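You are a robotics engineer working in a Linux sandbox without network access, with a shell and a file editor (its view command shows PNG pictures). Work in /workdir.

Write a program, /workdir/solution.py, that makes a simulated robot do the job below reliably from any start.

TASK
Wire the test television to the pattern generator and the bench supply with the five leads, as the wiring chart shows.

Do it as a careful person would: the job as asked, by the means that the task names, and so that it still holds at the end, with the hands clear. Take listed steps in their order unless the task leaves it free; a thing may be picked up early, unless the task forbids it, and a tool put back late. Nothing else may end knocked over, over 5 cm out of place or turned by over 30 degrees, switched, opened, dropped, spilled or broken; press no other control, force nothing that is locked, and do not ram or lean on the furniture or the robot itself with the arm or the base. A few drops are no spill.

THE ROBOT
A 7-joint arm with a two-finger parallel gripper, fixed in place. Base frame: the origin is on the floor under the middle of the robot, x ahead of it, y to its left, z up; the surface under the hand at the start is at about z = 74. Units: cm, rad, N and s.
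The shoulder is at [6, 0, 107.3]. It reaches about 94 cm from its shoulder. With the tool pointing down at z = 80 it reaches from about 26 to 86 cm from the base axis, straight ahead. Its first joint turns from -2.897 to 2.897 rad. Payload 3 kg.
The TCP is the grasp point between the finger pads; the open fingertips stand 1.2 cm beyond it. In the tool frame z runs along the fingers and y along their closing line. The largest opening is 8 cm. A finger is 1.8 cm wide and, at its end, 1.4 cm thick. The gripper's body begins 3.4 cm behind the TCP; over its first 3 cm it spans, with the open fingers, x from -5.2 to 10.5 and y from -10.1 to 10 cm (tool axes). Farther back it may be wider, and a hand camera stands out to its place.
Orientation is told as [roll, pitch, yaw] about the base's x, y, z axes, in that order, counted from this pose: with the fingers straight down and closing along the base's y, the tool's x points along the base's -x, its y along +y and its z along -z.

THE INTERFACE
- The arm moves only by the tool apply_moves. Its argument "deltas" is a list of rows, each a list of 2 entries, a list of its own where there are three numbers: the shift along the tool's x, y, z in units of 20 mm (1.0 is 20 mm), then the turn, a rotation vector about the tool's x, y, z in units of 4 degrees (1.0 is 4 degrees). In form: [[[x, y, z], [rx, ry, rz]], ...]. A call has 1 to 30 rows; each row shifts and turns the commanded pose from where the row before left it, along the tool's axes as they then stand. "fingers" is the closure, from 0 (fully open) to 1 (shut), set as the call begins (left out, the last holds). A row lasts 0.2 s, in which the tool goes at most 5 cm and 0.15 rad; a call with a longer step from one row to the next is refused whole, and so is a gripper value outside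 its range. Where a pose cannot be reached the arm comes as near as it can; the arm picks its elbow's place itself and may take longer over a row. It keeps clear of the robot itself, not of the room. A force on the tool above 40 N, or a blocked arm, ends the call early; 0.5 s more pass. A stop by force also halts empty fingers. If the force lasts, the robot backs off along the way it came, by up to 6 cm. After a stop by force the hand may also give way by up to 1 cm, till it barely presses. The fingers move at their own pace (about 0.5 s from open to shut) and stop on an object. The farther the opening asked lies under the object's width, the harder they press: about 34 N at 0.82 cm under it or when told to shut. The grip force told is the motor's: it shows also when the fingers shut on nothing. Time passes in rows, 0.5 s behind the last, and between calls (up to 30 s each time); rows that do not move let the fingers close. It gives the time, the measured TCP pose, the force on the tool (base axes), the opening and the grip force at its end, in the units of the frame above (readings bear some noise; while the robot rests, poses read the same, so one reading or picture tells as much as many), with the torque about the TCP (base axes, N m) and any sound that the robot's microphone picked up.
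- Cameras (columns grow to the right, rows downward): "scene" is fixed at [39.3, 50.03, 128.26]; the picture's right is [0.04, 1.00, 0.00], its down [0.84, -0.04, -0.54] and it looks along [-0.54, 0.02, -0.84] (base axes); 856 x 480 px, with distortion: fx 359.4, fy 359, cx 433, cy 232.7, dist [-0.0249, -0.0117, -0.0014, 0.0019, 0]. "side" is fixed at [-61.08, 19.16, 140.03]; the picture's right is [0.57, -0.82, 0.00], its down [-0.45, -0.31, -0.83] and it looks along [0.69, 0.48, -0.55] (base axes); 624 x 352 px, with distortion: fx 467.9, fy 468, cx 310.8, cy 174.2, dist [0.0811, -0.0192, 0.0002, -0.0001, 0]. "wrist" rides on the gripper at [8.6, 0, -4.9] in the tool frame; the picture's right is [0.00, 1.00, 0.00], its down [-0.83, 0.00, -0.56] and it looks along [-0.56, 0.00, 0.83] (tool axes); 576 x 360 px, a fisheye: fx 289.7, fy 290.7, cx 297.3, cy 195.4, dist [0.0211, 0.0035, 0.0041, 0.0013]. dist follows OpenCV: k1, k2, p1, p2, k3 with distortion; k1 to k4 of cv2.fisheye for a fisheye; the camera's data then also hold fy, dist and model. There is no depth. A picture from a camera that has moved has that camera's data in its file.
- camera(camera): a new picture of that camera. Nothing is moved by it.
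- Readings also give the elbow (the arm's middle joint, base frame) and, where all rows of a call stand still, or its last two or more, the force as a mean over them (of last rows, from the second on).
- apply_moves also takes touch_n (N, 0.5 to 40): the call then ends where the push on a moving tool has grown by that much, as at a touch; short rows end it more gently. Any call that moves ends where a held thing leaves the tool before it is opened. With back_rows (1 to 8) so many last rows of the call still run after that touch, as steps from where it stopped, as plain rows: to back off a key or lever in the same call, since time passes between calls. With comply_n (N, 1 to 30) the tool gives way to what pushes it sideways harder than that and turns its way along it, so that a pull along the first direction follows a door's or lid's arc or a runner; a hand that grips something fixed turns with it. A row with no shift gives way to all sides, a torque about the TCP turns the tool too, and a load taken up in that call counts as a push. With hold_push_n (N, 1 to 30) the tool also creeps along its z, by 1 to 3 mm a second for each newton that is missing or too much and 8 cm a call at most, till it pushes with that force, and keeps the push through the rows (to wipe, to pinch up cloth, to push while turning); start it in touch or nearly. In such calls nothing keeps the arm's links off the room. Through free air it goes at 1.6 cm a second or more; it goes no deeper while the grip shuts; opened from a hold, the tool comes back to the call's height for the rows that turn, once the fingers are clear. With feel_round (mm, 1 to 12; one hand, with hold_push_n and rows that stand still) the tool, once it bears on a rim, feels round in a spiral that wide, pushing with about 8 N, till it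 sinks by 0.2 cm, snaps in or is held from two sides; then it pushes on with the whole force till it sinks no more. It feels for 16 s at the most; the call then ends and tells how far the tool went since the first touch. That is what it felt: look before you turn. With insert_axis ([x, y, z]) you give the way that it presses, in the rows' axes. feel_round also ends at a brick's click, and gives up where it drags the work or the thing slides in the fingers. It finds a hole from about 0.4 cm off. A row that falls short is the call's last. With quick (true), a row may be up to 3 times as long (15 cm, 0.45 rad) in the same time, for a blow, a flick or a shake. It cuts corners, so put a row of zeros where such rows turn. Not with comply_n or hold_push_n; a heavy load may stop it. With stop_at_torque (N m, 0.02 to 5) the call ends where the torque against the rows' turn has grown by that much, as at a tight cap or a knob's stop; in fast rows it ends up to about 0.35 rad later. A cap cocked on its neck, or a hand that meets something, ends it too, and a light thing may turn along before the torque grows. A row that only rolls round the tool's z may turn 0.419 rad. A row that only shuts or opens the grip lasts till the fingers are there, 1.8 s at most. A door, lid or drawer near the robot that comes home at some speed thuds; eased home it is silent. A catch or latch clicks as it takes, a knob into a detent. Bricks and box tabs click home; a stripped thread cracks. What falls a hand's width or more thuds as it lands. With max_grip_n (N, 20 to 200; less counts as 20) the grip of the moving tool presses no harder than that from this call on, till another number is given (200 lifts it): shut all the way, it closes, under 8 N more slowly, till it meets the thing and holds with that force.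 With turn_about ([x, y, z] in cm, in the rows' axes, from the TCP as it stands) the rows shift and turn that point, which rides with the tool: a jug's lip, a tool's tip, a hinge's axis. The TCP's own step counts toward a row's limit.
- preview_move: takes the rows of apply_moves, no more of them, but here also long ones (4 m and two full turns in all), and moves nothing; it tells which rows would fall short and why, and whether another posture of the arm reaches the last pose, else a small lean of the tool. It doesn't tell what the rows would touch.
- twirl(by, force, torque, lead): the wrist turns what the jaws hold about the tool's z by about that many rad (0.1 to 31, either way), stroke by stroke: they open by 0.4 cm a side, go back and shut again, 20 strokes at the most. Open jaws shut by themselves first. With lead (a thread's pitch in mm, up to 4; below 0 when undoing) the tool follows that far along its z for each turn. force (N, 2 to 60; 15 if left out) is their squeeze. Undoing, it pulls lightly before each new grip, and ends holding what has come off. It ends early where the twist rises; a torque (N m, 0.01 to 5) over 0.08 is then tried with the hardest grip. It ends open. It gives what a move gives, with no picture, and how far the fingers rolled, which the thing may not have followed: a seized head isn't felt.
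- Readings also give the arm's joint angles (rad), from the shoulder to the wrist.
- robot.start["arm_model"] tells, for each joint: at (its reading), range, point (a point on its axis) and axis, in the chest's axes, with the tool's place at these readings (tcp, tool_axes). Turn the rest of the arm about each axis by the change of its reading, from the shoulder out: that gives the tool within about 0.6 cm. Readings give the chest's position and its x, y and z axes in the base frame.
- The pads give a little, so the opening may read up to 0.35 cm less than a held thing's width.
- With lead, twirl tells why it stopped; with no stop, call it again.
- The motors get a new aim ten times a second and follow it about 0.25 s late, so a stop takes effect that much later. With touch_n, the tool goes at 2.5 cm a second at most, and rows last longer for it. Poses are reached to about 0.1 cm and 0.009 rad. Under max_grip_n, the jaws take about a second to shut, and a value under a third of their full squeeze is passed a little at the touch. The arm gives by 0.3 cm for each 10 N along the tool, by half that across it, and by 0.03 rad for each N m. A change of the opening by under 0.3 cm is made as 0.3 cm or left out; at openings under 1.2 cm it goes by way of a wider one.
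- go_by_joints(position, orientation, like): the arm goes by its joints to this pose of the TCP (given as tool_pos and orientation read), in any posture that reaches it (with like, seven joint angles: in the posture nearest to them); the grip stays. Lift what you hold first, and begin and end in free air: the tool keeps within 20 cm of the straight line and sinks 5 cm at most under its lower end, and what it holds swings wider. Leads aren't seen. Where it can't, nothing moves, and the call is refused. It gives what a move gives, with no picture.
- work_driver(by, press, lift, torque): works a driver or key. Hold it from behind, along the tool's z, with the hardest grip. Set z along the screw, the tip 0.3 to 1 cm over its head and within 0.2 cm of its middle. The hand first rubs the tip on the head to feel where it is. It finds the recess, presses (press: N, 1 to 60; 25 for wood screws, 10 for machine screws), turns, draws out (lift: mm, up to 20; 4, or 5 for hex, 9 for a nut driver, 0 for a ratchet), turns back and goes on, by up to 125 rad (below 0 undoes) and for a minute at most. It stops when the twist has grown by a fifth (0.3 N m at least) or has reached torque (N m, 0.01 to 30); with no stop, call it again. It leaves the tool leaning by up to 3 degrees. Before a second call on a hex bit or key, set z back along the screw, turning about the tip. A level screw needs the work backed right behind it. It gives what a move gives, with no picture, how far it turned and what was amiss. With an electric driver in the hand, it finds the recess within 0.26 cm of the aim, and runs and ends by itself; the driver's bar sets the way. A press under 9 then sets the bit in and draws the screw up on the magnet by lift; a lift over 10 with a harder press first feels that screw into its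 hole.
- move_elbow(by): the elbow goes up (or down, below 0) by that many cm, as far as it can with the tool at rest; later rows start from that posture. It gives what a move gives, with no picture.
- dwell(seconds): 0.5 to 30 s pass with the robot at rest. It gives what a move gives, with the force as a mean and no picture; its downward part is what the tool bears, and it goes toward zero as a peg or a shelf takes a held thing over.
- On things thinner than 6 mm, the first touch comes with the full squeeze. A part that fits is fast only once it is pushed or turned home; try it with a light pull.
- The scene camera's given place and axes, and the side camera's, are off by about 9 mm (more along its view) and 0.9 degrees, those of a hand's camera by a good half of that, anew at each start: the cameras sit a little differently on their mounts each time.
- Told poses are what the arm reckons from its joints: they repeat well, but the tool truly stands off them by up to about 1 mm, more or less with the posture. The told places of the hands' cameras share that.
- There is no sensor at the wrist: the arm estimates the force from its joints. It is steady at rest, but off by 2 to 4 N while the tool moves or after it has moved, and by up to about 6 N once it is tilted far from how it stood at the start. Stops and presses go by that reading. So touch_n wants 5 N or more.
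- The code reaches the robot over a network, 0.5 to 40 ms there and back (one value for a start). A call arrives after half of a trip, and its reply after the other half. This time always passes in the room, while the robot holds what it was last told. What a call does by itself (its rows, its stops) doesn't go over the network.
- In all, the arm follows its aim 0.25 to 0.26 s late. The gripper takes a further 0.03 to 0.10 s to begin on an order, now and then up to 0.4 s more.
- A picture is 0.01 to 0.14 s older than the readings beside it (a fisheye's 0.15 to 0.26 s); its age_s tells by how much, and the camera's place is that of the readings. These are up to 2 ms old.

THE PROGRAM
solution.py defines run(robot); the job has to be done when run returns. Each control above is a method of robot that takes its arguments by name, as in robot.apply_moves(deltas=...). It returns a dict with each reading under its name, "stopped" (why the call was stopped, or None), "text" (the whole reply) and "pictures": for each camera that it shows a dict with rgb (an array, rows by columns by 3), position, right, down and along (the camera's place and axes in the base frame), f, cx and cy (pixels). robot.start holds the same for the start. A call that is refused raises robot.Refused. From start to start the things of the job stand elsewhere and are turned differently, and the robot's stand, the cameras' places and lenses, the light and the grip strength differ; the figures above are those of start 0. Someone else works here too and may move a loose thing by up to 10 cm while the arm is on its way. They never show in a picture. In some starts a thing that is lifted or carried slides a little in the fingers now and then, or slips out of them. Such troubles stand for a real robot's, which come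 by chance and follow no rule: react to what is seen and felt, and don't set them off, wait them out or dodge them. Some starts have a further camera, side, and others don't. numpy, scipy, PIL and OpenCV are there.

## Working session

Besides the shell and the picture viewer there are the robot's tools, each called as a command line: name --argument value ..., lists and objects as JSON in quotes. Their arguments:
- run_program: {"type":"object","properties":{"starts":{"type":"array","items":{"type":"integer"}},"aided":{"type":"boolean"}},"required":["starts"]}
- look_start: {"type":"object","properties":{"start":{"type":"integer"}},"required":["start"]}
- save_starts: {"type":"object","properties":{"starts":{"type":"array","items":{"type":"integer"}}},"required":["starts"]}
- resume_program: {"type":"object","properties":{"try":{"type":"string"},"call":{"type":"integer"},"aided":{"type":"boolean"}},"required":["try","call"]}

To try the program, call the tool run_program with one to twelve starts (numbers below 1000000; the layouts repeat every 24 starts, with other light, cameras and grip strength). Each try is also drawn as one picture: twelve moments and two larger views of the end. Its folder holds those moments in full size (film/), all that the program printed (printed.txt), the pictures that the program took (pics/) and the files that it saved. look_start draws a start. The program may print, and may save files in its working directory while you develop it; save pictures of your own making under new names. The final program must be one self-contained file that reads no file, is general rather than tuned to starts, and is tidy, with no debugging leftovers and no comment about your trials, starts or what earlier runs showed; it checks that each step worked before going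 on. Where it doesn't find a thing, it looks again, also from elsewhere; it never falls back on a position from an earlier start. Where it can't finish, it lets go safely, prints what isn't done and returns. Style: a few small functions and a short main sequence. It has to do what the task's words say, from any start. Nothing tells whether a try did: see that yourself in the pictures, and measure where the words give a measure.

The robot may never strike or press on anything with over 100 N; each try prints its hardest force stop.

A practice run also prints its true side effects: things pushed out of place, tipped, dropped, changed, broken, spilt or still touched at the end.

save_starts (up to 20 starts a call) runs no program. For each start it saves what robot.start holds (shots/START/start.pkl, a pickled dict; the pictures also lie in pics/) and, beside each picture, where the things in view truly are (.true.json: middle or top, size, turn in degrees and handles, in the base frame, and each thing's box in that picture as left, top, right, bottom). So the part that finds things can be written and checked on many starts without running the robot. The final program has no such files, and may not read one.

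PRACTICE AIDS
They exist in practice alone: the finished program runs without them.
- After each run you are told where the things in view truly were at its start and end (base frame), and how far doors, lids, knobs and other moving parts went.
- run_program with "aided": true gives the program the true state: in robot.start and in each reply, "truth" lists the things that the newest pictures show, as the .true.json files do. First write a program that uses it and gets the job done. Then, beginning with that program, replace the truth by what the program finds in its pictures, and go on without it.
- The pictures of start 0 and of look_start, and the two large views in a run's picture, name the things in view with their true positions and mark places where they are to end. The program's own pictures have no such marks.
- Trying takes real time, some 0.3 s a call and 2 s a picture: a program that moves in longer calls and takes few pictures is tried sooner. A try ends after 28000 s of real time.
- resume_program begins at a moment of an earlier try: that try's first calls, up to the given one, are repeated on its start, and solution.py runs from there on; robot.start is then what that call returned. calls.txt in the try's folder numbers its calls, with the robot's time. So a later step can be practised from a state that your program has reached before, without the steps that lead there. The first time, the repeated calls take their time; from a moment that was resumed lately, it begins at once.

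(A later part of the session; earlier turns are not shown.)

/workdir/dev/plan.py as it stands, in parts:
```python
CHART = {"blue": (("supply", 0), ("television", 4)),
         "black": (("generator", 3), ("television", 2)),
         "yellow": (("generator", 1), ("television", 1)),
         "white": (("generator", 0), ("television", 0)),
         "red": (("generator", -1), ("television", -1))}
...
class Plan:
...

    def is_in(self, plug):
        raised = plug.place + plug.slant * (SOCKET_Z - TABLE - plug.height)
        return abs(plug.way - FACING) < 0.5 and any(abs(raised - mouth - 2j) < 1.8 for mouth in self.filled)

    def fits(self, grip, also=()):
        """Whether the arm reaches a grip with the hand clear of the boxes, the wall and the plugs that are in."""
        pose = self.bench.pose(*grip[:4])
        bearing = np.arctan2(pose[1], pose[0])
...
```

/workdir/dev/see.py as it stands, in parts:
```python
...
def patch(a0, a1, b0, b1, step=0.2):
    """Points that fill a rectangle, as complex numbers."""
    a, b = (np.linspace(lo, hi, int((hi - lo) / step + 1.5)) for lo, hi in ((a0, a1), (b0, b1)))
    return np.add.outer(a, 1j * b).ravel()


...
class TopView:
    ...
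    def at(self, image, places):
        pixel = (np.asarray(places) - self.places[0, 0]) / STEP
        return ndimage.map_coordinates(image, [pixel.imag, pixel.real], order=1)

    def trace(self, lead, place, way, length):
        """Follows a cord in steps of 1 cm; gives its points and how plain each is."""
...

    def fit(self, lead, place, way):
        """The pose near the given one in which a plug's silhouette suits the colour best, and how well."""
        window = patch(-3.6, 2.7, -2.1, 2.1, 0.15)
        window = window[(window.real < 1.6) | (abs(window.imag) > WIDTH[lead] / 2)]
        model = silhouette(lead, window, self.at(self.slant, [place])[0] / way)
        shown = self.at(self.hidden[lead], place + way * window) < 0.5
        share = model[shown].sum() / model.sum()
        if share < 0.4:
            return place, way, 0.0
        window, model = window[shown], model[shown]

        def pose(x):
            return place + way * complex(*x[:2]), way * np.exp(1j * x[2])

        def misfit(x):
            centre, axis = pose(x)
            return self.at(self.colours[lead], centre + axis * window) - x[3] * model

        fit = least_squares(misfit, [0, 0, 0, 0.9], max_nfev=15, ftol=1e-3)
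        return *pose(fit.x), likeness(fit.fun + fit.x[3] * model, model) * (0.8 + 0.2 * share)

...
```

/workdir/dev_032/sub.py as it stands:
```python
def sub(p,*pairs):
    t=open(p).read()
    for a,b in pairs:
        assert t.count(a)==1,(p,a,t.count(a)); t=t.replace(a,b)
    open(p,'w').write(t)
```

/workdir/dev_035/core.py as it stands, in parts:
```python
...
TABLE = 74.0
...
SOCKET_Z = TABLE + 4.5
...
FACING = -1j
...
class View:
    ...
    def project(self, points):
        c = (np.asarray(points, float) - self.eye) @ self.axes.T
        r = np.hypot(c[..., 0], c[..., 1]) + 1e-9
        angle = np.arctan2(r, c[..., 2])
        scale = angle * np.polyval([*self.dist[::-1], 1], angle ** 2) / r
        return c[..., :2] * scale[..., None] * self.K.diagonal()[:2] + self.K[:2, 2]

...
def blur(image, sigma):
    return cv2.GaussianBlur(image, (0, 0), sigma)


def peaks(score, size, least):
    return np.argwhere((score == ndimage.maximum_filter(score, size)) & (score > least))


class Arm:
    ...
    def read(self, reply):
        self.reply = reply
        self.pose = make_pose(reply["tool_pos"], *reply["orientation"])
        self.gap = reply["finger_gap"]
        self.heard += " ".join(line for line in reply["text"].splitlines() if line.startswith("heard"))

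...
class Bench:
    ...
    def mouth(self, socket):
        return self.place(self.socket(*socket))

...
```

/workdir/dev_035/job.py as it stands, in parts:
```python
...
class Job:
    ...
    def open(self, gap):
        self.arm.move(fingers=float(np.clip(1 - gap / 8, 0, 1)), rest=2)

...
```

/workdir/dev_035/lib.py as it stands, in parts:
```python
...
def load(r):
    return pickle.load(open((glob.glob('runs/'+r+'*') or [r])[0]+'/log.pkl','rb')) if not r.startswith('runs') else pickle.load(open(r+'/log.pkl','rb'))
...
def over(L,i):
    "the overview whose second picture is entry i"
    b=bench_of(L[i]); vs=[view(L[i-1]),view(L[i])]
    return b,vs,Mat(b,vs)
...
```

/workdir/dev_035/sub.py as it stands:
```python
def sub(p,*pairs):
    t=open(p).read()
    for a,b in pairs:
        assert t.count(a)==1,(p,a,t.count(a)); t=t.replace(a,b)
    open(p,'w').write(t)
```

```bash
cd /workdir && cat dev/job.py; cat dev/final.py; cat dev/dbg.py; cat dev/build.sh
```

```text
CARRY = 8.5
MOST_STEPS = 60
LEANS = (0, 0.08, -0.08, 0.16, 0.25, 0.33)


class Job:
    """Does the steps and keeps count of the sockets that are still empty."""

    def __init__(self, arm, bench):
        self.arm, self.bench = arm, bench
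        self.empty = {lead: list(sockets) for lead, sockets in CHART.items()}
        self.tried = []

    def go(self, place, height, way=FACING, tilt=0.0, **options):
        return self.arm.move(self.bench.pose(place, height, way, tilt), **options)

    def here(self):
        return self.bench.place(self.arm.pose[:3])

    def repeats(self):
        """How often the latest step was tried before."""
        return self.tried.count(self.tried[-1]) - 1 if self.tried else 0

    def rise(self, height):
        self.arm.shift(max(0, TABLE + height - self.arm.aim[2]) * UP)

    def open(self, gap):
        self.arm.move(fingers=float(np.clip(1 - gap / 8, 0, 1)), rest=2)

    def look_from(self, places, height, tilt):
        self.rise(14)
        views = []
        for place in sorted(places, key=lambda p: abs(p - self.here())):
            if abs(self.arm.reply["joint angles"][2]) > 1.3:
                self.go(-10 + 24j, 32, fingers=0.0)
                self.arm.unwind()
            self.go(place, height, tilt=tilt, rest=1, fingers=0.0)
            self.arm.straighten_elbow()
            views.append(self.arm.look())
        return views

    def look_down(self, attempt):
        """Looks down on both halves of the bench, from other places on later attempts."""
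        aside = (0, 4 + 3j, -4 + 5j, 6 - 1j, 8j)[attempt % 5]
        views = self.look_from([12 + 12j + aside, -26 + 13j + aside], 34, -0.38)
        self.plan = Plan(self.bench, Mat(self.bench, views), self.empty, self.tried)

    def check_plug(self, plug):
        """Looks at a plug from close by; gives it as it lies now, or None if it is not there."""
        corner = complex(plug.place.real - 8, max(0.4, plug.place.imag - 8))
        near = TopView(self.bench, self.arm.look(), corner, 16 + 16j, plug.height)
        place, way, score = near.fit(plug.lead, *near.fit(plug.lead, plug.place, plug.way)[:2])
        shift = (place - plug.place) / plug.way
        note("  close", np.round(shift, 2), np.degrees(np.angle(way / plug.way)), score)
        if score < 0.6 or abs(shift) > 1.5:
            return None
        return plug._replace(place=place, way=way) if abs(shift) > 0.5 and score > 0.9 else plug

    def grasp(self, grip, level=None):
        """Comes down gently on a grip and shuts the fingers; True if they hold something of the right size.

        A plug given as level is first held lightly and pressed flat on the mat, in case its cord tips it up."""
        arm, height = self.arm, grip.height + 0.4 * (level is not None)
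        self.go(grip.place, grip.height + 2, grip.way, grip.tilt, step=2)
        self.go(grip.place, height, grip.way, grip.tilt, step=0.3, touch_n=6)
        st(self, "  down")
        if arm.pose[2] > TABLE + height + 0.3:
            return False
        if level:
            self.open(WIDTH[level.lead] - 0.15)
            self.go(grip.place, 1.1, grip.way, grip.tilt, step=0.15, rest=1, touch_n=12)
            st(self, "  level")
        arm.move(fingers=1.0, rest=4)
        st(self, "  shut")
        self.held = arm.gap
        if not (0.9 < arm.gap < 2.4 if grip.opening > 1.5 else 0.1 < arm.gap < 0.5):
            self.open(grip.opening)
            return False
        return True

    def take(self, plug, grip, level=False):
        """Closes the fingers on a plug or its cord; gives the plug as last seen, or None if it is not held."""
        self.go(grip.place, 16, grip.way, grip.tilt, fingers=1 - grip.opening / 8)
        if not self.go(grip.place, CARRY, grip.way, grip.tilt, rest=1):
            return None
        if grip.opening > 1.5:
            seen = self.check_plug(plug)
            if seen is None and self.repeats() % 2 == 0:
                return None
            if seen and seen is not plug:
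                spin = seen.way / plug.way
                grip, plug = grip._replace(place=seen.place + (grip.place - plug.place) * spin, way=grip.way * spin), seen
        if level:
            return plug._replace(height=RADIUS) if self.grasp(grip, plug) else None
        return plug if self.grasp(grip) else None

    def carry(self, plug, grip, target):
        """Draws a held plug from under what may lie on it and brings it over the target; False if that failed."""
        back = grip._replace(place=self.here() - 2 * plug.way, height=grip.height + 0.8)
        if self.plan.fits(back):
            self.go(*back[:4], step=1.2)
        self.rise(CARRY)
        arrived = self.go(target.place, CARRY, target.way, target.tilt, step=2.5)
        st(self, "  carried")
        return arrived and self.arm.gap > self.held - 0.25

    def put_down(self):
        """Lowers what is still held to the mat and lets it go."""
        if self.arm.gap > 0.1:
            self.arm.shift((TABLE + 3.5 - self.arm.aim[2]) * UP, step=1.5)
            self.arm.shift((TABLE + 1.8 - self.arm.aim[2]) * UP, step=0.3, touch_n=6)
        self.open(self.arm.gap + 1.2)

    def lay_free(self, plug, grip):
        target = self.plan.free_spot(plug, grip)
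        if self.take(plug, grip):
            note("  target", np.round(target.place, 1), np.degrees(np.angle(target.way)))
            self.carry(plug, grip, target)
            self.put_down()

    def rake(self, plug, grip):
        """Hooks the shut fingers behind a cord or its plug and draws it along."""
        arm, (place, height, way, tilt, stroke) = self.arm, grip
        pull = -way * np.sign(tilt)
        along = self.bench.spot(pull, 0) - self.bench.origin
        if not self.go(place + 4 * pull, 14, way, tilt, fingers=1.0, rest=1):
            return
        self.go(place + 3 * pull, 6.5, way, tilt, step=2)
        self.go(place + 0.4 * pull, 3.3, way, tilt, step=1)
        for above, step in ((1, 0.3), (0.3, 0.3), (0, 0.08)):
            if not self.go(place, height + above, way, tilt, step=step, touch_n=6):
                break
        st(self, "  down")
        if arm.pose[2] < TABLE + 2.7:
            arm.shift(stroke * along, step=0.5, rest=1, touch_n=15)
            st(self, "  raked")
            arm.shift(1.5 * UP - 0.7 * along)
        else:
            arm.shift(2 * UP + 2 * along)

    def rock(self, socket, tilt):
        """Eases off and tips the hand to a new tilt about the mouth of a socket."""
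        arm, mouth = self.arm, self.bench.socket(*socket)
        swing = turn((-tilt - arm.pose[4]) * self.bench.left)
        position = mouth + swing @ (arm.pose[:3] - mouth) - 0.1 * self.bench.ahead
        arm.move(make_pose(position, 0, -tilt, self.bench.yaw), step=0.3, rest=1)

    def push_home(self, socket, place, leans):
        """Pushes the held plug in, feeling for the hole and rocking it where it binds; True once it snaps in."""
        arm, ahead = self.arm, self.bench.ahead
        arm.heard = ""
        for lean in leans:
            if lean:
                self.rock(socket, GRIP_TILT + lean)
                note("  rock", lean)
            arm.shift(((self.here() - place).imag + 0.3) * ahead, step=0.2, touch_n=6)
            arm.move(rest=4, hold_push_n=26, feel_round=4, insert_axis=(ahead @ tool_axes(arm.aim)).tolist())
            arm.aim = arm.pose
            st(self, "  feel"); note("  short", np.round(self.here() - place, 2))
            if "snap" not in arm.heard and (self.here() - place).imag < 0.7:
                arm.shift(1.2 * ahead, step=0.1, touch_n=28)
                st(self, "  more"); note("  short", np.round(self.here() - place, 2))
            if "snap" in arm.heard or arm.gap < self.held - 0.25 or (self.here() - place).imag < -0.4:
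                break
        return "snap" in arm.heard

    def let_go(self):
        self.open(self.arm.gap + 0.9)
        self.arm.shift(5 * UP - 1.5 * self.bench.ahead)

    def withdraw(self, spare):
        """Takes a plug that did not go in away from the sockets and lays it down."""
        if self.here().imag < 7:
            self.arm.shift(-3 * self.bench.ahead, step=1)
        if self.arm.gap > 0.1:
            self.rise(CARRY)
            self.go(spare.place, CARRY, spare.way, spare.tilt, step=2.5)
        self.put_down()

    def topple(self):
        """Gets a held flat plug off its edge: lets it roll with its cord's twist, and on a repeat brushes over it."""
        arm = self.arm
        arm.shift(2 * UP)
        self.open(3.2)
        if self.repeats() and arm.shift((TABLE + 2.7 - arm.aim[2]) * UP, step=0.3, touch_n=6):
            for by in (3, -6):
                arm.shift(by * tool_axes(arm.aim)[:, 1], step=0.4, touch_n=8)

    def plug_in(self, plug, grip):
        """Takes a plug by its body and pushes it home; lays it down again if it does not snap in."""
        arm, bench, socket = self.arm, self.bench, self.plan.socket_for(plug)
        spare = self.plan.free_spot(plug, grip)
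        plug = self.take(plug, grip, level=self.repeats() % 3 > 0)
        if plug is None:
            return
        if arm.gap < WIDTH[plug.lead] - 0.6:
            return self.topple()
        place = bench.mouth(socket) + 1j * (HOME + ((plug.place - self.here()) / plug.way).real)
        height = bench.socket(*socket)[2] - TABLE + (arm.pose[2] - TABLE - plug.height)
        if abs(arm.gap - WIDTH[plug.lead] + 0.12) < 0.2 and self.carry(plug, grip, grip._replace(place=place + 7j, way=FACING)):
            self.go(place + 1j * (PIN[plug.lead] + 1.5), CARRY, tilt=GRIP_TILT)
            ready = arm.settle_at(bench.pose(place + 1j * (PIN[plug.lead] + 0.5), height, tilt=GRIP_TILT))
            st(self, "  pre"); arm.look()  #D
            if ready and arm.gap > self.held - 0.25 and self.push_home(socket, place, LEANS):
                self.empty[plug.lead].remove(socket)
                return self.let_go()
        self.withdraw(spare)

    def take_in_socket(self, grip):
        self.rise(14)
        self.go(grip.place + 2j, 14, tilt=GRIP_TILT, fingers=1 - grip.opening / 8)
        return self.grasp(grip)

    def unplug(self, plug, grip):
        """Pulls a plug out of its socket and lays it aside."""
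        socket, spare = self.plan.socket_for(plug), self.plan.free_spot(plug, grip)
        if self.take_in_socket(grip):
            self.empty[plug.lead] = [s for s in CHART[plug.lead] if s == socket or s in self.empty[plug.lead]]
            self.withdraw(spare)

    def seat(self, lead, socket, out):
        """Takes a plug that stands proud of its socket and pushes it home; pulls it out if that failed twice."""
        self.tried.append(("seat", socket))
        plug, grip = in_socket(self.bench, lead, socket, out)
        if self.repeats() % 3 == 2:
            self.unplug(plug, grip)
        elif self.take_in_socket(grip):
            self.push_home(socket, grip.place - 1j * out, LEANS[:3] if self.repeats() else [0])
            self.let_go()

    def inspect(self):
        """Looks straight down on the sockets and pushes home what stands proud; True if all was as counted."""
        views = self.look_from(np.array([15, 0, -16, -27]) - 1j, 15, 0.0)
        as_counted = True
        for lead, sockets in CHART.items():
            out = {s: plug_in_socket(self.bench, views, lead, self.bench.mouth(s) + 1j * HOME) for s in sockets}
            counted, self.empty[lead] = self.empty[lead], [s for s in sockets if out[s] is None]
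            as_counted &= counted == self.empty[lead]
            for socket in sockets:
                allowed = min(0.45, 0.11 + 0.15 * self.tried.count(("seat", socket)))
                if out[socket] is not None and (socket in counted or out[socket] > allowed):
                    note(len(LOG), "SEAT", lead, socket[0], "grip", out[socket])
                    self.seat(lead, socket, out[socket])
                    as_counted = False
        note("  inspected", as_counted)
        return as_counted

    def all_in(self):
        return not any(self.empty.values())

    def do_next_step(self):
        """Looks at the mat and does the most promising step; False if there is none."""
        for attempt in range(5):
            self.look_down(self.repeats() + attempt)
            note("t", self.arm.reply["clock"], " ".join(f"{p.lead[:3]}({p.place.real:.0f},{p.place.imag:.0f}){p.score:.2f}" for p in self.plan.plugs), self.plan.miscounted or "")
            in_doubt = any(("plug_in", s) in self.tried for lead in self.plan.miscounted for s in CHART[lead])
            mark = len(LOG)  #D
            if in_doubt and attempt == 0 and not self.inspect():
                return True
            step = self.plan.choose()
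            if step:
                _, action, plug, grip = step  #D
                note(mark, action.upper(), plug.lead, np.round(plug.place, 1), "grip", np.round((grip.place - plug.place) / plug.way, 1), grip.height, grip.tilt, grip.opening)
                self.tried.append((step.action, self.plan.socket_for(step.plug)))
                getattr(self, step.action)(step.plug, step.grip)
                return True
        return False

    def wire(self):
        """Goes on till a look at the sockets shows every plug home, or nothing is left to try."""
        for _ in range(MOST_STEPS):
            if self.all_in():
                if self.inspect():
                    return
            elif not self.do_next_step():
                return

    def finish(self):
        """Lays down what is still held, takes the hand clear and tells what is not done."""
        if self.arm.reply["finger_force"] > 10 and self.arm.gap > 0.1:
            self.withdraw(Grip(self.here().real + 22j, CARRY, FACING, GRIP_TILT, 0))
        self.rise(14)
        self.go(-8 + 20j, 30, rest=2, fingers=0.0)
        for lead, sockets in self.empty.items():
            for box, _ in sockets:
                print(f"Not done: the {lead} lead is not plugged into the {box}.")


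def run(robot):
    arm = Arm(robot)
    bench = survey(arm)
    if bench is None:
        print("Not done: the sockets were not found, so no lead is plugged in.")
        return
    job = Job(arm, bench)
    TRACK.append(job)  #D
    try:
        job.wire()
    except robot.Refused as reason:
        print("Stopped, as a move was refused:", reason)
        arm.aim = arm.pose
    job.finish()
    print("steps", len(job.tried))  #D
import re,ast
t="".join(open(f"/workdir/dev/{n}.py").read() for n in ("core","see","plan","job"))
keep=[l for l in t.split("\n") if not (l.rstrip().endswith("#D") or re.match(r"\s*(note|st)\(",l))]
t="\n".join(keep); ast.parse(t); assert not re.search(r"\b(note|st|LOG|TRACK)\b",t)
open("/workdir/solution.py","w").write(t); print(len(keep),"lines")

import pickle, time, sys
np.set_printoptions(suppress=True, precision=2, linewidth=200)
LOG=[]; TRACK=[]; LIMIT=30
def look(self):
    if not self.settled: self.move(rest=2)
    if np.linalg.norm((self.pose - self.aim)[:3]) > 0.2: note('  resync',(self.pose-self.aim)[:3]); self.aim = self.pose
    rep=self.robot.camera(camera='wrist'); pic=dict(rep['pictures']['wrist'])
    v=View(pic,self.mount,self.balance); v.fingertips = v.project(self.pose[:3] + tool_axes(self.pose) @ [1.1, 0, 1.3])[1]
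    job=TRACK[0] if TRACK else None
    LOG.append(dict(tag=sys._getframe(2 if sys._getframe(1).f_code.co_name=='look_from' else 1).f_code.co_name,pic=pic,pose=self.pose.copy(),truth=rep.get('truth'),gap=self.gap,mount=self.mount.copy(),balance=self.balance,clock=self.reply['clock'],
        bench=(job.bench.origins,job.bench.yaw) if job else None, empty={k:list(x) for k,x in job.empty.items()} if job else None))
    return v
Arm.look=look
NOTES=open('notes.txt','w')
def note(*a):
    print(*[round(float(x),2) if isinstance(x,(float,np.floating)) else x for x in a],file=NOTES,flush=True)
def st(job,tag):
    arm=job.arm; r=arm.reply
    note(tag,np.round(job.bench.place(arm.pose[:3]),1),arm.pose[2]-TABLE,'F',np.round(r['force']).astype(int),'gap',arm.gap,(r['stopped'] or '')[:70].replace('stopped in row','row').replace('the force on the tool','F'),*[l for l in r['text'].split('\n') if 'heard' in l])
main=run
def run(robot):
    try: main(robot)
    finally: pickle.dump(LOG,open('log.pkl','wb'))
cd /workdir; cat dev/core.py dev/see.py dev/plan.py dev/job.py dev/dbg.py $1 > solution.py; python -c "import ast;ast.parse(open('solution.py').read())"
```

```bash
cd /workdir && ls runs | tail -30 && grep -nE "^(t |[0-9]+ [A-Z]|  options|  inspected|   likeness)" runs/036_start133/notes.txt | cut -c1-220 | sed -n 1,140p
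```

```text
032_start96
032_start97
032_start98
032_start99
033_start104
034_start96
035_start72
035_start73
035_start74
035_start75
035_start76
035_start77
035_start78
035_start79
035_start80
035_start81
035_start82
035_start83
036_start132
036_start133
036_start134
036_start135
036_start136
036_start137
036_start138
036_start139
036_start140
036_start141
036_start142
036_start143
2:t 32.4 blu(19,14)0.98 blu(-32,13)0.99 bla(21,9)0.98 bla(-30,6)0.99 yel(-24,21)0.98 yel(27,26)0.99 whi(12,2)0.98 whi(-39,1)0.95 red(-32,21)0.99 red(19,19)0.99 
3:  options lay_-blu-32:4.0 rake-bla-30:4.2 lay_-red-32:4.4 rake-whi12:4.5 lay_-red19:4.9 lay_-blu19:5.4 rake-bla21:6.1 rake-whi-39:7.3
4:11 LAY_FREE blue (-32.3+12.6j) grip (-0.3+0j) 1.62 0.17 2.2
10:t 63.0 blu(-26,28)0.99 blu(20,14)0.99 bla(21,9)0.99 bla(-30,6)0.99 yel(-24,21)0.98 yel(27,26)0.99 whi(12,2)0.98 whi(-39,1)0.91 red(-32,21)0.99 red(19,19)0.99 
11:  options rake-bla-30:1.2 lay_-red-32:4.0 rake-whi12:4.5 lay_-red19:4.8 lay_-blu20:5.3 rake-bla21:6.1 rake-whi-39:7.6 lay_-yel-24:11.8
12:14 RAKE black (-30.5+5.9j) grip (-4.2+1.3j) 1.5 0.35 5.96
15:t 85.8 blu(-26,28)0.99 blu(20,14)0.99 bla(-30,12)0.99 bla(20,9)0.98 yel(-24,21)0.98 yel(27,26)0.99 whi(12,3)0.97 whi(-39,1)0.96 red(-32,21)0.99 red(19,19)0.99 
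16:  options lay_-bla-30:4.0 lay_-red-32:4.1 lay_-red19:4.3 rake-whi12:4.5 lay_-blu20:5.1 rake-bla20:6.1 rake-whi-39:6.4 lay_-yel-24:14.0
17:16 LAY_FREE black (-30.5+12j) grip (-0.3+0j) 1.62 0.17 3.0
23:t 114.8 blu(-26,28)0.99 blu(20,14)0.99 bla(13,10)0.99 bla(-37,17)0.99 yel(-24,21)0.98 yel(27,26)0.99 whi(12,3)0.98 whi(-39,1)0.95 red(-32,21)0.99 red(19,19)0.99 
24:  options lay_-red-32:4.0 lay_-red19:4.6 rake-whi-39:5.8 lay_-bla13:8.9 rake-whi12:9.0 lay_-bla-37:11.0 lay_-yel-24:12.1 plug-blu-26:25.1
25:19 LAY_FREE red (-31.9+20.6j) grip (-0.3+0j) 1.62 0.17 2.2
31:t 145.2 blu(-27,29)0.99 blu(20,14)0.98 bla(13,10)0.99 bla(-37,17)0.99 yel(-24,21)0.99 yel(27,26)0.99 whi(12,3)0.98 whi(-39,1)0.96 red(20,19)0.99 red(-26,34)0.99 
32:  options rake-whi-39:5.7 rake-whi12:8.9 lay_-bla13:8.9 lay_-bla-37:11.0 lay_-red-26:11.1 lay_-blu-27:15.4 plug-bla-37:25.3 plug-blu-27:29.5
33:22 RAKE white (-39.2+1.1j) grip (-10.2-0.3j) 1.54 -0.7 10.0
37:t 177.6 blu(-27,29)0.99 blu(20,14)0.99 bla(13,10)0.98 bla(-37,17)0.99 yel(-24,21)0.99 yel(26,26)0.99 whi(-38,8)0.99 whi(11,3)0.98 red(20,19)0.99 red(-26,34)0.99 
38:  options rake-whi11:8.8 lay_-bla13:8.9 lay_-red-26:11.5 lay_-blu-27:15.4 plug-bla-37:25.3 plug-yel-24:26.2 plug-whi-38:26.4 plug-blu-27:29.5
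39:24 RAKE white (10.5+2.5j) grip (-4.3-0.7j) 1.54 -0.7 8.85
44:t 211.6 blu(-27,29)0.99 blu(20,14)0.98 bla(-37,17)0.99 bla(13,13)0.93 yel(-24,21)0.99 yel(26,26)0.99 whi(11,11)0.98 whi(-38,8)0.99 red(20,19)0.99 red(-26,34)0.99 
45:  options plug-red20:0.3 plug-bla-37:0.3 plug-yel-24:0.5 plug-whi-38:1.7 plug-blu-27:4.5 lay_-blu20:5.6 lay_-red-26:11.5 lay_-blu-27:15.4
46:26 PLUG_IN red (19.8+18.5j) grip (-0.3-0j) 1.62 0.17 2.2
55:t 247.6 blu(20,14)0.99 blu(-27,29)0.99 bla(-37,17)0.99 bla(13,13)0.95 yel(-24,21)0.99 yel(27,26)0.99 whi(11,11)0.98 whi(-38,8)0.99 red(-28,36)0.99 
56:  options plug-bla-37:0.3 plug-yel-24:0.5 plug-whi-38:1.7 lay_-blu20:5.1 plug-blu-27:6.2 lay_-red-28:11.8 lay_-whi11:15.1 plug-whi11:16.0
57:30 PLUG_IN black (-37.2+16.9j) grip (-0.3-0j) 1.62 0.17 3.0
66:t 284.2 blu(20,14)0.99 blu(-27,29)0.99 bla(13,12)0.92 yel(-24,21)0.99 yel(27,26)0.99 whi(11,11)0.98 whi(-38,8)0.98 red(-28,36)0.99 
67:  options plug-yel-24:0.8 plug-whi-38:1.7 lay_-blu20:4.5 plug-blu-27:6.2 lay_-red-28:12.0 plug-whi11:15.1 plug-red-28:16.7 lay_-blu-27:17.2
68:34 PLUG_IN yellow (-24.3+21.4j) grip (-0.3+0j) 1.62 0.17 2.2
76:t 319.1 blu(20,14)0.99 blu(-27,29)0.99 bla(13,12)0.91 yel(17,25)0.99 whi(11,10)0.99 whi(-38,8)0.99 red(-29,37)0.99 
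77:  options plug-whi-38:1.7 lay_-blu20:4.5 plug-blu-27:4.5 lay_-red-29:13.1 lay_-blu-27:15.4 plug-whi11:16.3 plug-red-29:17.8 lay_-whi11:20.0
78:38 PLUG_IN white (-38.3+7.6j) grip (-0.3-2.9j) 1.62 0.17 8
86:t 355.3 blu(20,14)0.99 blu(-27,29)0.99 bla(13,12)0.93 yel(17,25)0.99 whi(11,11)0.98 red(-29,37)0.99 
87:  options plug-red-29:2.2 plug-blu-27:4.6 lay_-blu20:5.1 lay_-red-29:12.6 plug-whi11:13.2 lay_-blu-27:15.5 lay_-whi11:16.4 plug-yel17:25.8
88:42 PLUG_IN red (-28.9+36.5j) grip (-0.3+0j) 1.77 0.17 2.2
96:t 392.9 blu(20,14)0.99 blu(-27,29)0.99 bla(14,12)0.94 yel(17,25)0.99 whi(11,11)0.98 
97:  options plug-blu-27:0.1 lay_-blu20:4.9 plug-whi11:12.2 lay_-whi11:15.2 plug-yel17:25.7 lay_-bla14:26.8 plug-blu20:41.7 lay_-yel17:45.3
98:46 PLUG_IN blue (-27.1+29.2j) grip (-0.3+0j) 1.62 0.17 2.2
106:t 428.4 blu(23,15)0.99 bla(14,12)0.92 yel(17,25)0.99 whi(11,11)0.98 
107:  options lay_-blu23:4.1 plug-whi11:19.0 lay_-whi11:21.8 plug-yel17:25.7 lay_-bla14:26.5 plug-blu23:40.9 lay_-yel17:45.3 plug-bla14:48.1
108:50 LAY_FREE blue (23.2+14.7j) grip (-0.3+0j) 1.62 0.17 2.2
114:t 457.0 blu(21,19)0.99 bla(14,12)0.96 yel(17,25)0.99 whi(11,10)0.99 
115:  options plug-whi11:4.9 lay_-whi11:7.8 lay_-blu21:11.9 lay_-bla14:24.2 plug-yel17:40.5 plug-blu21:41.8 lay_-yel17:45.1 plug-bla14:45.8
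116:53 PLUG_IN white (10.7+10.5j) grip (-0.3+1.2j) 1.77 0.17 4.52
132:t 531.4 blu(22,19)0.99 bla(15,14)0.99 yel(17,25)0.99 whi(-27,4)0.75 {'white'}
133:   likeness blue -0.0 1.5 0.11
134:   likeness blue 0.99 0.01 0.26
135:   likeness black 0.02 0.48 0.21
136:   likeness black 0.97 -0.17 0.12
137:   likeness yellow -0.0 1.18 -0.07
138:   likeness yellow 1.0 -0.01 0.2
139:   likeness white 0.11 1.5 0.01
140:   likeness white 0.98 0.03 0.2
141:   likeness red 1.0 0.01 0.13
142:   likeness red 0.98 0.01 0.24
143:  inspected True
144:  options lay_-blu22:11.7 unpl-red-31:12.0 lay_-bla15:15.7 plug-yel17:25.6 lay_-whi-27:33.5 plug-bla15:37.3 plug-blu22:41.5 lay_-yel17:45.2
145:57 LAY_FREE blue (21.9+18.7j) grip (-0.3+0j) 1.62 0.17 2.2
151:t 570.2 blu(21,20)0.99 bla(15,13)0.99 yel(17,25)0.99 whi(-27,7)0.73 {'white'}
152:   likeness blue -0.0 1.26 -0.05
153:   likeness blue 0.99 -0.05 0.19
154:   likeness black 0.0 1.23 0.21
155:   likeness black 0.97 -0.2 0.03
156:   likeness yellow 0.0 1.46 -0.4
157:   likeness yellow 1.0 0.02 0.1
158:   likeness white 0.09 1.5 -0.06
159:   likeness white 0.98 0.08 0.1
160:   likeness red 1.0 -0.03 0.13
161:   likeness red 0.98 0.02 0.13
162:  inspected True
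163:  options plug-yel17:1.7 plug-bla15:4.6 lay_-bla15:8.0 unpl-red-31:12.0 plug-blu21:17.1 lay_-yel17:46.3 lay_-blu21:74.3
164:64 PLUG_IN yellow (16.8+24.9j) grip (-0.3+0j) 1.62 0.17 2.2
172:t 614.6 blu(21,20)0.99 bla(15,13)0.99 whi(-27,4)0.72 {'white'}
174:   likeness blue 0.0 1.5 -0.66
175:   likeness blue 0.99 -0.07 0.15
176:   likeness black 0.0 1.34 0.4
177:   likeness black 0.98 -0.27 0.0
178:   likeness yellow 1.0 -0.04 0.14
179:   likeness yellow 1.0 0.02 0.1
180:   likeness white 0.05 1.49 0.02
181:   likeness white 0.98 0.04 0.09
182:   likeness red 1.0 -0.02 0.08
183:   likeness red 0.98 0.06 0.13
184:  inspected True
185:  options lay_-bla15:8.0 unpl-red-31:12.0 plug-bla15:29.6 lay_-whi-27:34.0 plug-blu21:41.4 lay_-blu21:73.6
186:72 LAY_FREE black (14.6+12.9j) grip (-0.3-0j) 1.62 0.17 3.0
192:t 652.3 blu(21,20)0.99 bla(14,23)0.98 whi(-27,4)0.74 {'white'}
193:   likeness blue 0.0 0.83 -0.42
194:   likeness blue 0.99 -0.05 0.29
195:   likeness black 0.04 0.32 0.41
196:   likeness black 0.97 -0.21 0.14
197:   likeness yellow 1.0 -0.04 0.16
198:   likeness yellow 1.0 -0.01 0.11
199:   likeness white 0.07 1.48 -0.08
200:   likeness white 0.98 0.03 0.09
201:   likeness red 1.0 -0.03 0.1
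202:   likeness red 0.98 0.0 0.12
203:  inspected True
204:  options unpl-red-31:12.0 lay_-bla14:15.0 plug-blu21:26.3 plug-bla14:29.6 lay_-whi-27:33.0 lay_-blu21:73.4
205:79 UNPLUG red (-30.7+1.5j) grip (-0.3-0j) 5.3 0.17 2.2
208:t 690.7 blu(21,20)0.99 bla(14,23)0.99 whi(-27,4)0.78 red(-40,13)0.99 {'white'}
209:   likeness blue 0.0 1.5 0.8
210:   likeness blue 0.99 -0.03 0.09
211:   likeness black 0.02 1.23 0.61
212:   likeness black 0.97 -0.17 -0.05
213:   likeness yellow 1.0 -0.04 0.08
214:   likeness yellow 1.0 -0.04 0.11
215:   likeness white 0.07 1.5 -0.29
216:   likeness white 0.98 0.03 0.09
217:   likeness red 1.0 -0.02 0.01
218:   likeness red -0.01 0.85 0.07
219:  inspected True
220:  options lay_-whi-27:8.0 unpl-yel-23:12.0 lay_-bla14:15.0 plug-blu21:26.4 plug-bla14:29.6 lay_-red-40:52.0 plug-red-40:53.1 lay_-blu21:73.5
221:85 LAY_FREE white (-26.9+4.4j) grip (-9.4+3.1j) 1.51 0.26 1.4
227:t 731.5 blu(21,20)0.99 bla(14,23)0.99 whi(3,23)0.85 red(-39,14)0.99 
228:  options plug-blu21:1.8 plug-whi3:2.8 plug-red-39:3.1 plug-bla14:4.6 lay_-bla14:15.0 lay_-red-39:52.0 lay_-whi3:52.0 lay_-blu21:74.0
229:91 PLUG_IN blue (21.2+20.1j) grip (-0.3+0j) 1.62 0.17 2.2
238:t 767.9 bla(16,23)0.99 whi(2,24)0.80 red(-39,14)0.99 {'white'}
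240:   likeness blue 0.98 0.13 0.01
241:   likeness blue 0.99 -0.04 0.14
242:99 SEAT blue supply grip 0.13
249:   likeness black -0.0 1.24 0.09
250:   likeness black 0.97 -0.17 0.03
251:   likeness yellow 1.0 -0.03 0.12
252:   likeness yellow 0.99 -0.01 0.11
253:   likeness white 0.07 1.48 0.03
254:   likeness white 0.17 0.34 0.23
255:   likeness red 1.0 -0.02 0.07
256:   likeness red 0.03 0.76 -0.07
257:  inspected False
259:t 817.0 bla(16,23)0.99 whi(2,24)0.82 whi(1,29)0.76 red(-39,14)0.99 {'white'}
260:   likeness blue 0.97 0.2 -0.02
261:   likeness blue 0.99 -0.02 0.21
262:   likeness black 0.01 1.14 0.1
263:   likeness black 0.97 -0.19 0.09
264:   likeness yellow 1.0 -0.04 0.13
265:   likeness yellow 0.99 0.02 0.12
266:   likeness white 0.08 1.5 -0.07
267:   likeness white 0.18 0.39 0.18
268:   likeness red 1.0 -0.05 0.07
269:   likeness red 0.02 1.04 -0.31
270:  inspected True
```

```bash
cd /workdir && sed -n 115,131p runs/036_start133/notes.txt | cut -c1-200; cat dev/ov.py; cat dev/lib.py; python dev/ov.py r 036_start133:55
```

```text
  options plug-whi11:4.9 lay_-whi11:7.8 lay_-blu21:11.9 lay_-bla14:24.2 plug-yel17:40.5 plug-blu21:41.8 lay_-yel17:45.1 plug-bla14:45.8
53 PLUG_IN white (10.7+10.5j) grip (-0.3+1.2j) 1.77 0.17 4.52
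  close (0.13-0.1j) 0.14 0.93
  down (10.1+11.5j) 1.76 F [-2 -1  3] gap 4.51 
  shut (10.1+11.5j) 1.77 F [1 1 3] gap 1.18 
  carried (-0.1+8.8j) 8.5 F [-1  1  0] gap 1.15 
  pre (-0.1+3.8j) 5.61 F [-3 -3  2] gap 1.15 
  feel (-0.1+1.8j) 5.33 F [-1 -2  1] gap 1.2 row 5: it sank and bears again, or is held from two sides; 
  short (-0.09-0.11j)
  more (-0.1+1.8j) 5.26 F [-4 -4  2] gap 1.2 row 9: F changed by as much as was aske
  short (-0.11-0.12j)
  rock 0.08
  feel (0.1+1.7j) 5.37 F [-11  -6   3] gap 1.2 
  short (0.08-0.14j)
  more (0.1+1.4j) 5.23 F [-5 -4  4] gap 1.2 row 12: F changed by as much as was ask
  short (0.14-0.47j)
  elbow [0.688, 0.644, 0.517, 1.152, -0.166, 1.777, 0.38] None [ 0.05  0.07  0.02 -0.    0.   -0.  ]
exec(open('dev/lib.py').read())
ims=[]; labs=[]
for arg in sys.argv[2:]:
    r,idx=arg.split(':'); L=pickle.load(open(f'runs/{r}/log.pkl','rb'))
    for i in eval(idx+','):
        labs.append(i); b,vs,plan=over(L,i-1); P=[p for l in LEADS for p in plan.plugs(l)]
        if 'r' in sys.argv[1]: ims.append(top(b,vs,plan))
        if 'b' in sys.argv[1]: ims.append(draw(plan,P,top(b,vs,plan)))
        if 'm' in sys.argv[1]: ims.append(draw(plan,P))
mont(ims,*((2,'v/m.png',0.8) if len(ims)<7 else (3,'v/m.png',0.55)),labels=labs if len(labs)==len(ims) else None)
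import pickle,sys,json,time; sys.path.insert(0,'dev')
exec(open('dev/core.py').read()+open('dev/see.py').read()+open('dev/plan.py').read()+open('dev/job.py').read())
from mont import mont
np.set_printoptions(precision=2,suppress=True,linewidth=200)
def note(*a): pass
COL=dict(blue=(255,80,0),black=(0,200,0),yellow=(0,255,255),white=(255,255,255),red=(0,0,255))
def paint(M): return np.clip(sum(M[k][...,None]*np.float32(COL[k]) for k in M),0,255).astype(np.uint8)
def draw(plan,plugs,im=None):
    im=paint(plan.colours) if im is None else im; px=lambda z:(int(((z-plan.places[0,0])/STEP).real),int(((z-plan.places[0,0])/STEP).imag))
    for p in plugs:
        cv2.arrowedLine(im,px(p.place),px(p.place+3.5*p.way),(255,0,255),1)
        for c in p.cord: cv2.circle(im,px(c),1,(255,0,255),-1)
        cv2.putText(im,'%.2f h%.1f'%(p.score,p.height),px(p.place-1.3j),0,0.45,(255,200,255),1)
    return im
import glob
def load(r):
    return pickle.load(open((glob.glob('runs/'+r+'*') or [r])[0]+'/log.pkl','rb')) if not r.startswith('runs') else pickle.load(open(r+'/log.pkl','rb'))
def view(e):
    v=View(e['pic'],e['mount'],e['balance']); v.fingertips = v.project(e['pose'][:3] + tool_axes(e['pose']) @ [1.1, 0, 1.3])[1]; return v
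def bench_of(e): return Bench(*e['bench'])
def top(b,views,plan,gain=1.3):
    pts=b.spot(plan.places,0.6); out=np.zeros(pts.shape,np.uint8); best=np.full(pts.shape[:2],1e9)
    for v in views:
        dist=np.where(v.sees(pts),np.linalg.norm(pts-v.eye,axis=-1),1e9); m=dist<best; best[m]=dist[m]
        out[m]=np.clip(v.sample(pts,v.picture['rgb'])[...,::-1]*gain,0,255).astype(np.uint8)[m]
    return out
def over(L,i):
    "the overview whose second picture is entry i"
    b=bench_of(L[i]); vs=[view(L[i-1]),view(L[i])]
    return b,vs,Mat(b,vs)
def truth(e,b):
    return [(t['name'].split()[0],b.place(np.array(t['centre'])),t['centre'][2]-TABLE,np.exp(1j*(np.radians(t['yaw'])-b.yaw)),t['tilt']) for t in e['truth'] if t['name'].endswith('plug')]
```

```bash
cd /workdir && python dev/ov.py rm 036_start133:57,64
```

```text
(no output)
```

View /workdir/v/m.png

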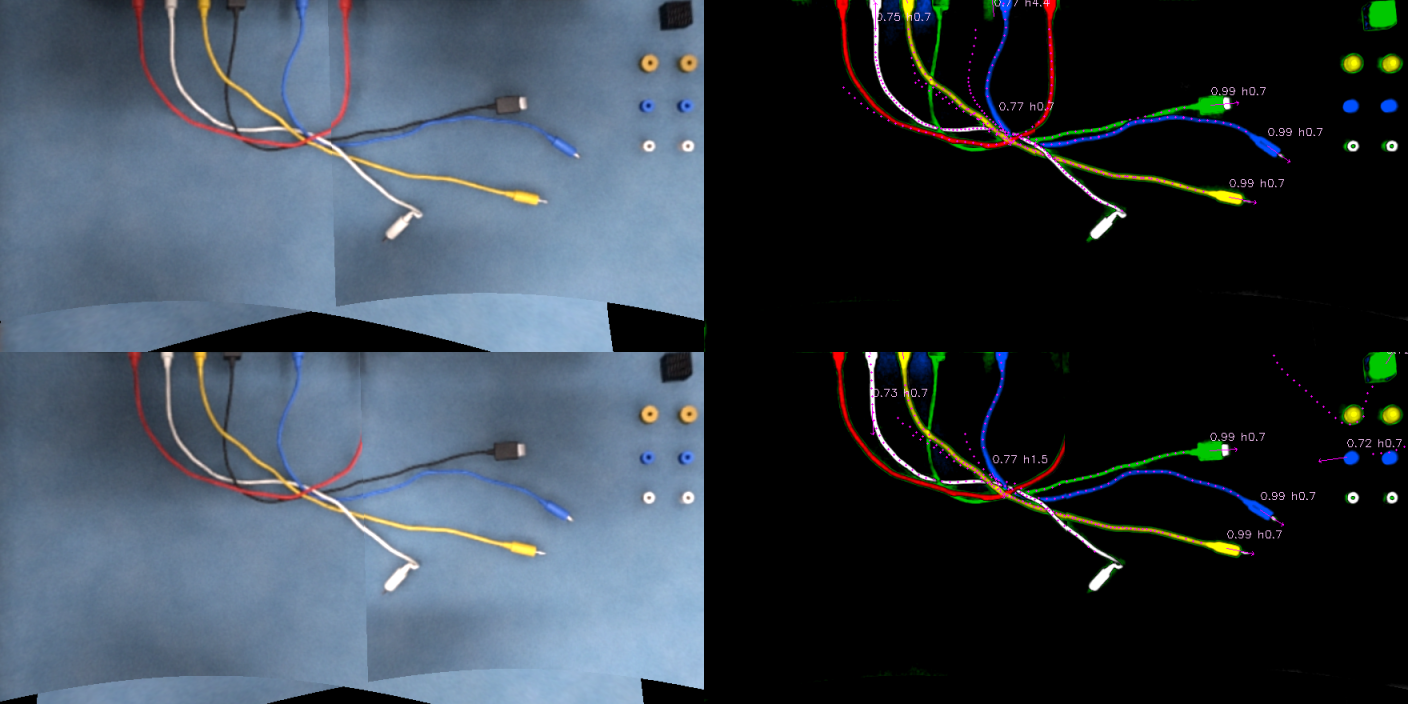

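```bash
cd /workdir && cat > dev/t20.py <<'EOF'
exec(open('dev/lib.py').read())
L=pickle.load(open('runs/036_start133/log.pkl','rb'))
for idx in (57,64,72,79):
    b,vs,mat=over(L,idx-1) if L[idx-1]['tag']=='look_down' else over(L,max(i for i in range(idx) if L[i]['tag']=='look_down'))
    for top in mat.tops:
        lead='white'; self=top
        ways = np.exp(1j * np.arange(24) * np.pi / 12)
        for peak in peaks(blur(self.colours[lead], 5), 15, 0.42):
            middle = self.places[tuple(peak)]
            if middle.real>28: continue
            tail = self.at(self.colours[lead] + 0.3 * self.hidden[lead], middle - np.outer(ways, patch(1.2, 3.6, -0.2, 0.2))).mean(1)
            for way in ways[(tail >= np.roll(tail, 1)) & (tail > np.roll(tail, -1)) & (tail > 0.2)]:
                place, way, score = self.fit(lead, *self.fit(lead, middle, way)[:2])
                cord, plain = self.trace(lead, place - 2.3 * way, -way, 40)
                if score>0.6: print(idx,np.round(place,1),int(np.degrees(np.angle(way))),round(score,2),plain[:7], np.round(self.at(self.slant,[place])[0],2))
EOF
python dev/t20.py
```

```text
57 (-31.4+0.6j) -96 0.67 [1. 1. 1. 1. 1. 1. 1.] (1.06+0.43j)
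57 (-30.5+6.1j) 78 0.61 [1.   1.   0.58 0.17 0.   0.   0.  ] (1.04+0.29j)
57 (-30.6+5.7j) -107 0.61 [1.   1.   1.   0.99 1.   1.   1.  ] (1.04+0.31j)
57 (1.1+28.8j) 135 0.85 [0.27 0.   0.   0.   0.   0.06 0.07] (0.26-0.26j)
57 (1.1+28.9j) -43 0.81 [0. 0. 0. 0. 0. 0. 0.] (0.26-0.26j)
57 (-27.2+0.7j) -91 0.74 [1. 1. 1. 1. 1. 1. 1.] (0.03+0.45j)
57 (-27.1+6.2j) 89 0.72 [1.   0.99 0.57 0.16 0.   0.   0.  ] (0.02+0.32j)
57 (-27.1+4.2j) -90 0.75 [1. 1. 1. 1. 1. 1. 1.] (0.02+0.37j)
57 (1.8+28.5j) 135 0.71 [0.24 0.28 0.   0.   0.   0.   0.  ] (-0.68-0.23j)
57 (1.8+28.5j) -41 0.78 [0.07 0.   0.   0.   0.   0.   0.  ] (-0.68-0.23j)
64 (-31.8+0.8j) -97 0.6 [1. 1. 1. 1. 1. 1. 1.] (1.16+0.5j)
64 (0.8+28.8j) 134 0.85 [0.27 0.   0.   0.   0.   0.   0.  ] (0.37-0.19j)
64 (0.8+29j) -47 0.82 [0. 0. 0. 0. 0. 0. 0.] (0.37-0.19j)
64 (-27.7+0.7j) -91 0.73 [1. 1. 1. 1. 1. 1. 1.] (0.13+0.53j)
64 (-27.5+6.3j) 89 0.72 [1.   1.   0.58 0.17 0.   0.   0.  ] (0.13+0.39j)
64 (-27.6+5.3j) -92 0.71 [1. 1. 1. 1. 1. 1. 1.] (0.13+0.41j)
64 (-27.5+7.3j) 88 0.73 [1.   1.   1.   0.58 0.17 0.   0.  ] (0.13+0.36j)
64 (-27.4+7.5j) -101 0.67 [1.   1.   1.   1.   1.   1.   0.99] (0.13+0.36j)
64 (1.7+28.5j) 138 0.76 [0.37 0.26 0.   0.   0.   0.   0.  ] (-0.59-0.16j)
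64 (1.7+28.5j) -41 0.8 [0. 0. 0. 0. 0. 0. 0.] (-0.59-0.16j)
72 (-31.4+0.5j) -95 0.64 [1. 1. 1. 1. 1. 1. 1.] (1.06+0.43j)
72 (1+29j) 136 0.87 [0.19 0.   0.   0.   0.   0.   0.  ] (0.27-0.27j)
72 (1+29j) -43 0.82 [0. 0. 0. 0. 0. 0. 0.] (0.27-0.27j)
72 (-27.1+0.7j) -90 0.73 [1. 1. 1. 1. 1. 1. 1.] (0.02+0.46j)
72 (-27.1+6.4j) 89 0.72 [1.   1.   0.64 0.23 0.   0.   0.  ] (0.02+0.32j)
72 (-27+4.4j) -87 0.72 [1.   1.   1.   0.99 1.   1.   1.  ] (0.02+0.36j)
72 (1.5+28.8j) 141 0.81 [0.33 0.24 0.06 0.   0.   0.   0.  ] (-0.68-0.23j)
72 (1.8+28.6j) -35 0.78 [0.04 0.   0.   0.   0.   0.   0.  ] (-0.68-0.23j)
79 (-31.5+0.5j) -95 0.61 [1. 1. 1. 1. 1. 1. 1.] (1.06+0.44j)
79 (-30.7+5.9j) 80 0.6 [1.   0.9  0.48 0.08 0.   0.   0.  ] (1.04+0.3j)
79 (-30.8+5.2j) -105 0.61 [1. 1. 1. 1. 1. 1. 1.] (1.04+0.32j)
79 (1.1+28.8j) 135 0.85 [0.21 0.   0.   0.   0.   0.   0.  ] (0.26-0.26j)
79 (1.1+28.8j) -44 0.82 [0. 0. 0. 0. 0. 0. 0.] (0.26-0.26j)
79 (-27.1+0.5j) -91 0.73 [1. 1. 1. 1. 1. 1. 1.] (0.02+0.46j)
79 (-27+6.3j) 90 0.72 [1.   1.   0.58 0.17 0.   0.   0.  ] (0.02+0.32j)
79 (-27+4.2j) -89 0.74 [1. 1. 1. 1. 1. 1. 1.] (0.02+0.37j)
79 (2+28.5j) 139 0.74 [0.34 0.27 0.   0.   0.   0.   0.  ] (-0.7-0.23j)
79 (2+28.5j) -36 0.8 [0.09 0.   0.   0.   0.   0.   0.  ] (-0.7-0.23j)
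```

```bash
cd /workdir && cat > /tmp/ed.py <<'EOF'
exec(open('dev/sub.py').read())
sub('dev/see.py',
('''                cord, plain = self.trace(lead, place - 2.3 * way, -way, 40)
                score -= 0.6 * max(0, 0.35 - np.median(plain[:7]))
''','''                cord, doubt = self.cord_behind(lead, place, way)
                score -= doubt
'''),
('''    def fit(self, lead, place, way):
''','''    def cord_behind(self, lead, place, way):
        """The cord that leaves a plug, straight or with a kink, and how doubtful it is."""
        def doubt(start):
            return 0.6 * max(0, 0.35 - np.median(self.trace(lead, *start[:2], 7)[1])) + start[2]

        starts = [(place - 2.3 * way, -way, 0.0)]
        if doubt(starts[0]) > 0.1:
            starts += [(place - 2.7 * way, -way * np.exp(1j * kink), 0.05) for kink in (1.0, -1.0, 1.7, -1.7)]
        best = min(starts, key=doubt)
        return self.trace(lead, *best[:2], 40)[0], doubt(best)

    def fit(self, lead, place, way):
'''))
sub('dev/plan.py',
('''    def is_in(self, plug):
        raised = plug.place + plug.slant * (SOCKET_Z - TABLE - plug.height)
        return abs(plug.way - FACING) < 0.5 and any(abs(raised - mouth - 2j) < 1.8 for mouth in self.filled)
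''','''    def is_in(self, plug):
        """Whether what looks like a plug is one that sits in a socket, or only the start of such a plug's cord."""
        raised = plug.place + plug.slant * (SOCKET_Z - TABLE - plug.height)
        own = [raised - self.bench.mouth(s) for s in CHART[plug.lead] if s not in self.empty[plug.lead]]
        return (abs(plug.way - FACING) < 0.5 and any(abs(raised - mouth - 2j) < 1.8 for mouth in self.filled)
                or plug.score < 0.8 and any(abs(apart.real) < 1.5 and apart.imag < 11 for apart in own))
'''))
EOF
python /tmp/ed.py
cat > dev/t21.py <<'EOF'
import pickle,sys,glob,multiprocessing as mp
import numpy as np
def env(d):
    g={'note':lambda *a:None}
    exec("".join(open(f'{d}/{n}.py').read() for n in ('core','see','plan')),g); return g
OLD,NEW=env('dev_035'),env('dev')
def plugs(g,L,i):
    b=g['Bench'](*L[i]['bench']); vs=[]
    for e in (L[i-1],L[i]):
        v=g['View'](e['pic'],e['mount'],e['balance']); v.fingertips=v.project(e['pose'][:3]+g['tool_axes'](e['pose'])@[1.1,0,1.3])[1]; vs.append(v)
    p=g['Plan'](b,g['Mat'](b,vs),L[i]['empty'],[])
    return sorted(f"{q.lead[:3]}({q.place.real:.0f},{q.place.imag:.0f}){np.degrees(np.angle(q.way)):.0f}:{q.score:.2f}" for q in p.plugs)
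def one(r):
    L=pickle.load(open(r+'/log.pkl','rb')); out=[]; i=0; n=0
    while i<len(L)-1:
        if L[i]['tag']=='look_down' and L[i+1]['tag']=='look_down':
            a,b=plugs(OLD,L,i+1),plugs(NEW,L,i+1); n+=1
            if a!=b: out.append(f"{r[5:]} {i+2} -{[x for x in a if x not in b]} +{[x for x in b if x not in a]}")
            i+=2
        else: i+=1
    return n,out
if __name__=='__main__':
    runs=sorted(sum((glob.glob('runs/'+p+'*') for p in sys.argv[1:]),[]))
    runs=[r for r in runs if glob.glob(r+'/log.pkl')]
    with mp.Pool(4) as P:
        tot=0
        for n,out in P.imap(one,runs):
            tot+=n
            for l in out: print(l,flush=True)
    print(tot,'overviews')
EOF
nproc; ls dev_035 | head -20; time OMP_NUM_THREADS=1 timeout 560 python dev/t21.py 036_
```

```text
2
_res.py
base.py
brief.sh
build.sh
cam.py
ch.py
core.py
core_old.py
dbg.py
e1.py
e10.py
e11.py
e12.py
e2.py
e3.py
e4.py
e4lib.py
e5.py
e6.py
e7.py
036_start133 57 -['whi(-27,4)-90:0.75'] +['whi(1,29)136:0.80']
036_start133 64 -['whi(-27,7)88:0.73'] +['whi(1,29)134:0.80']
036_start133 72 -['whi(-27,4)-88:0.72'] +['whi(1,29)136:0.82']
036_start133 79 -['whi(-27,4)-90:0.74'] +['whi(1,29)136:0.80']
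036_start133 85 -['whi(-27,4)-88:0.78'] +['whi(1,29)136:0.80']
036_start133 124 -[] +['whi(-22,26)-149:0.81']
036_start133 132 -['whi(-22,26)-148:0.70'] +['whi(-22,26)-148:0.86']
225 overviews
real	4m59.935s
user	9m19.897s
sys	0m26.265s
```

```bash
cd /workdir && cat dev/mkres.sh; sh dev/mkres.sh 036_start133 56
```

```text
# usage: mkres.sh RUN IDX  -> builds a solution.py that goes on from log entry IDX and prints the call number
cat > /workdir/dev/_res.py <<F

def main(robot):
    e=pickle.load(open('/workdir/runs/$1/log.pkl','rb'))[$2]
    arm=Arm(robot); arm.mount=e['mount']; arm.balance=e['balance']; job=Job(arm,Bench(*e['bench'])); TRACK.append(job); job.empty=e['empty']
    job.wire(); job.finish(); print('steps',len(job.tried))
F
sh /workdir/dev/build.sh dev/_res.py; grep camera /workdir/runs/$1/calls.txt | sed -n "$(($2+1))p"
293 531.5 s camera
```

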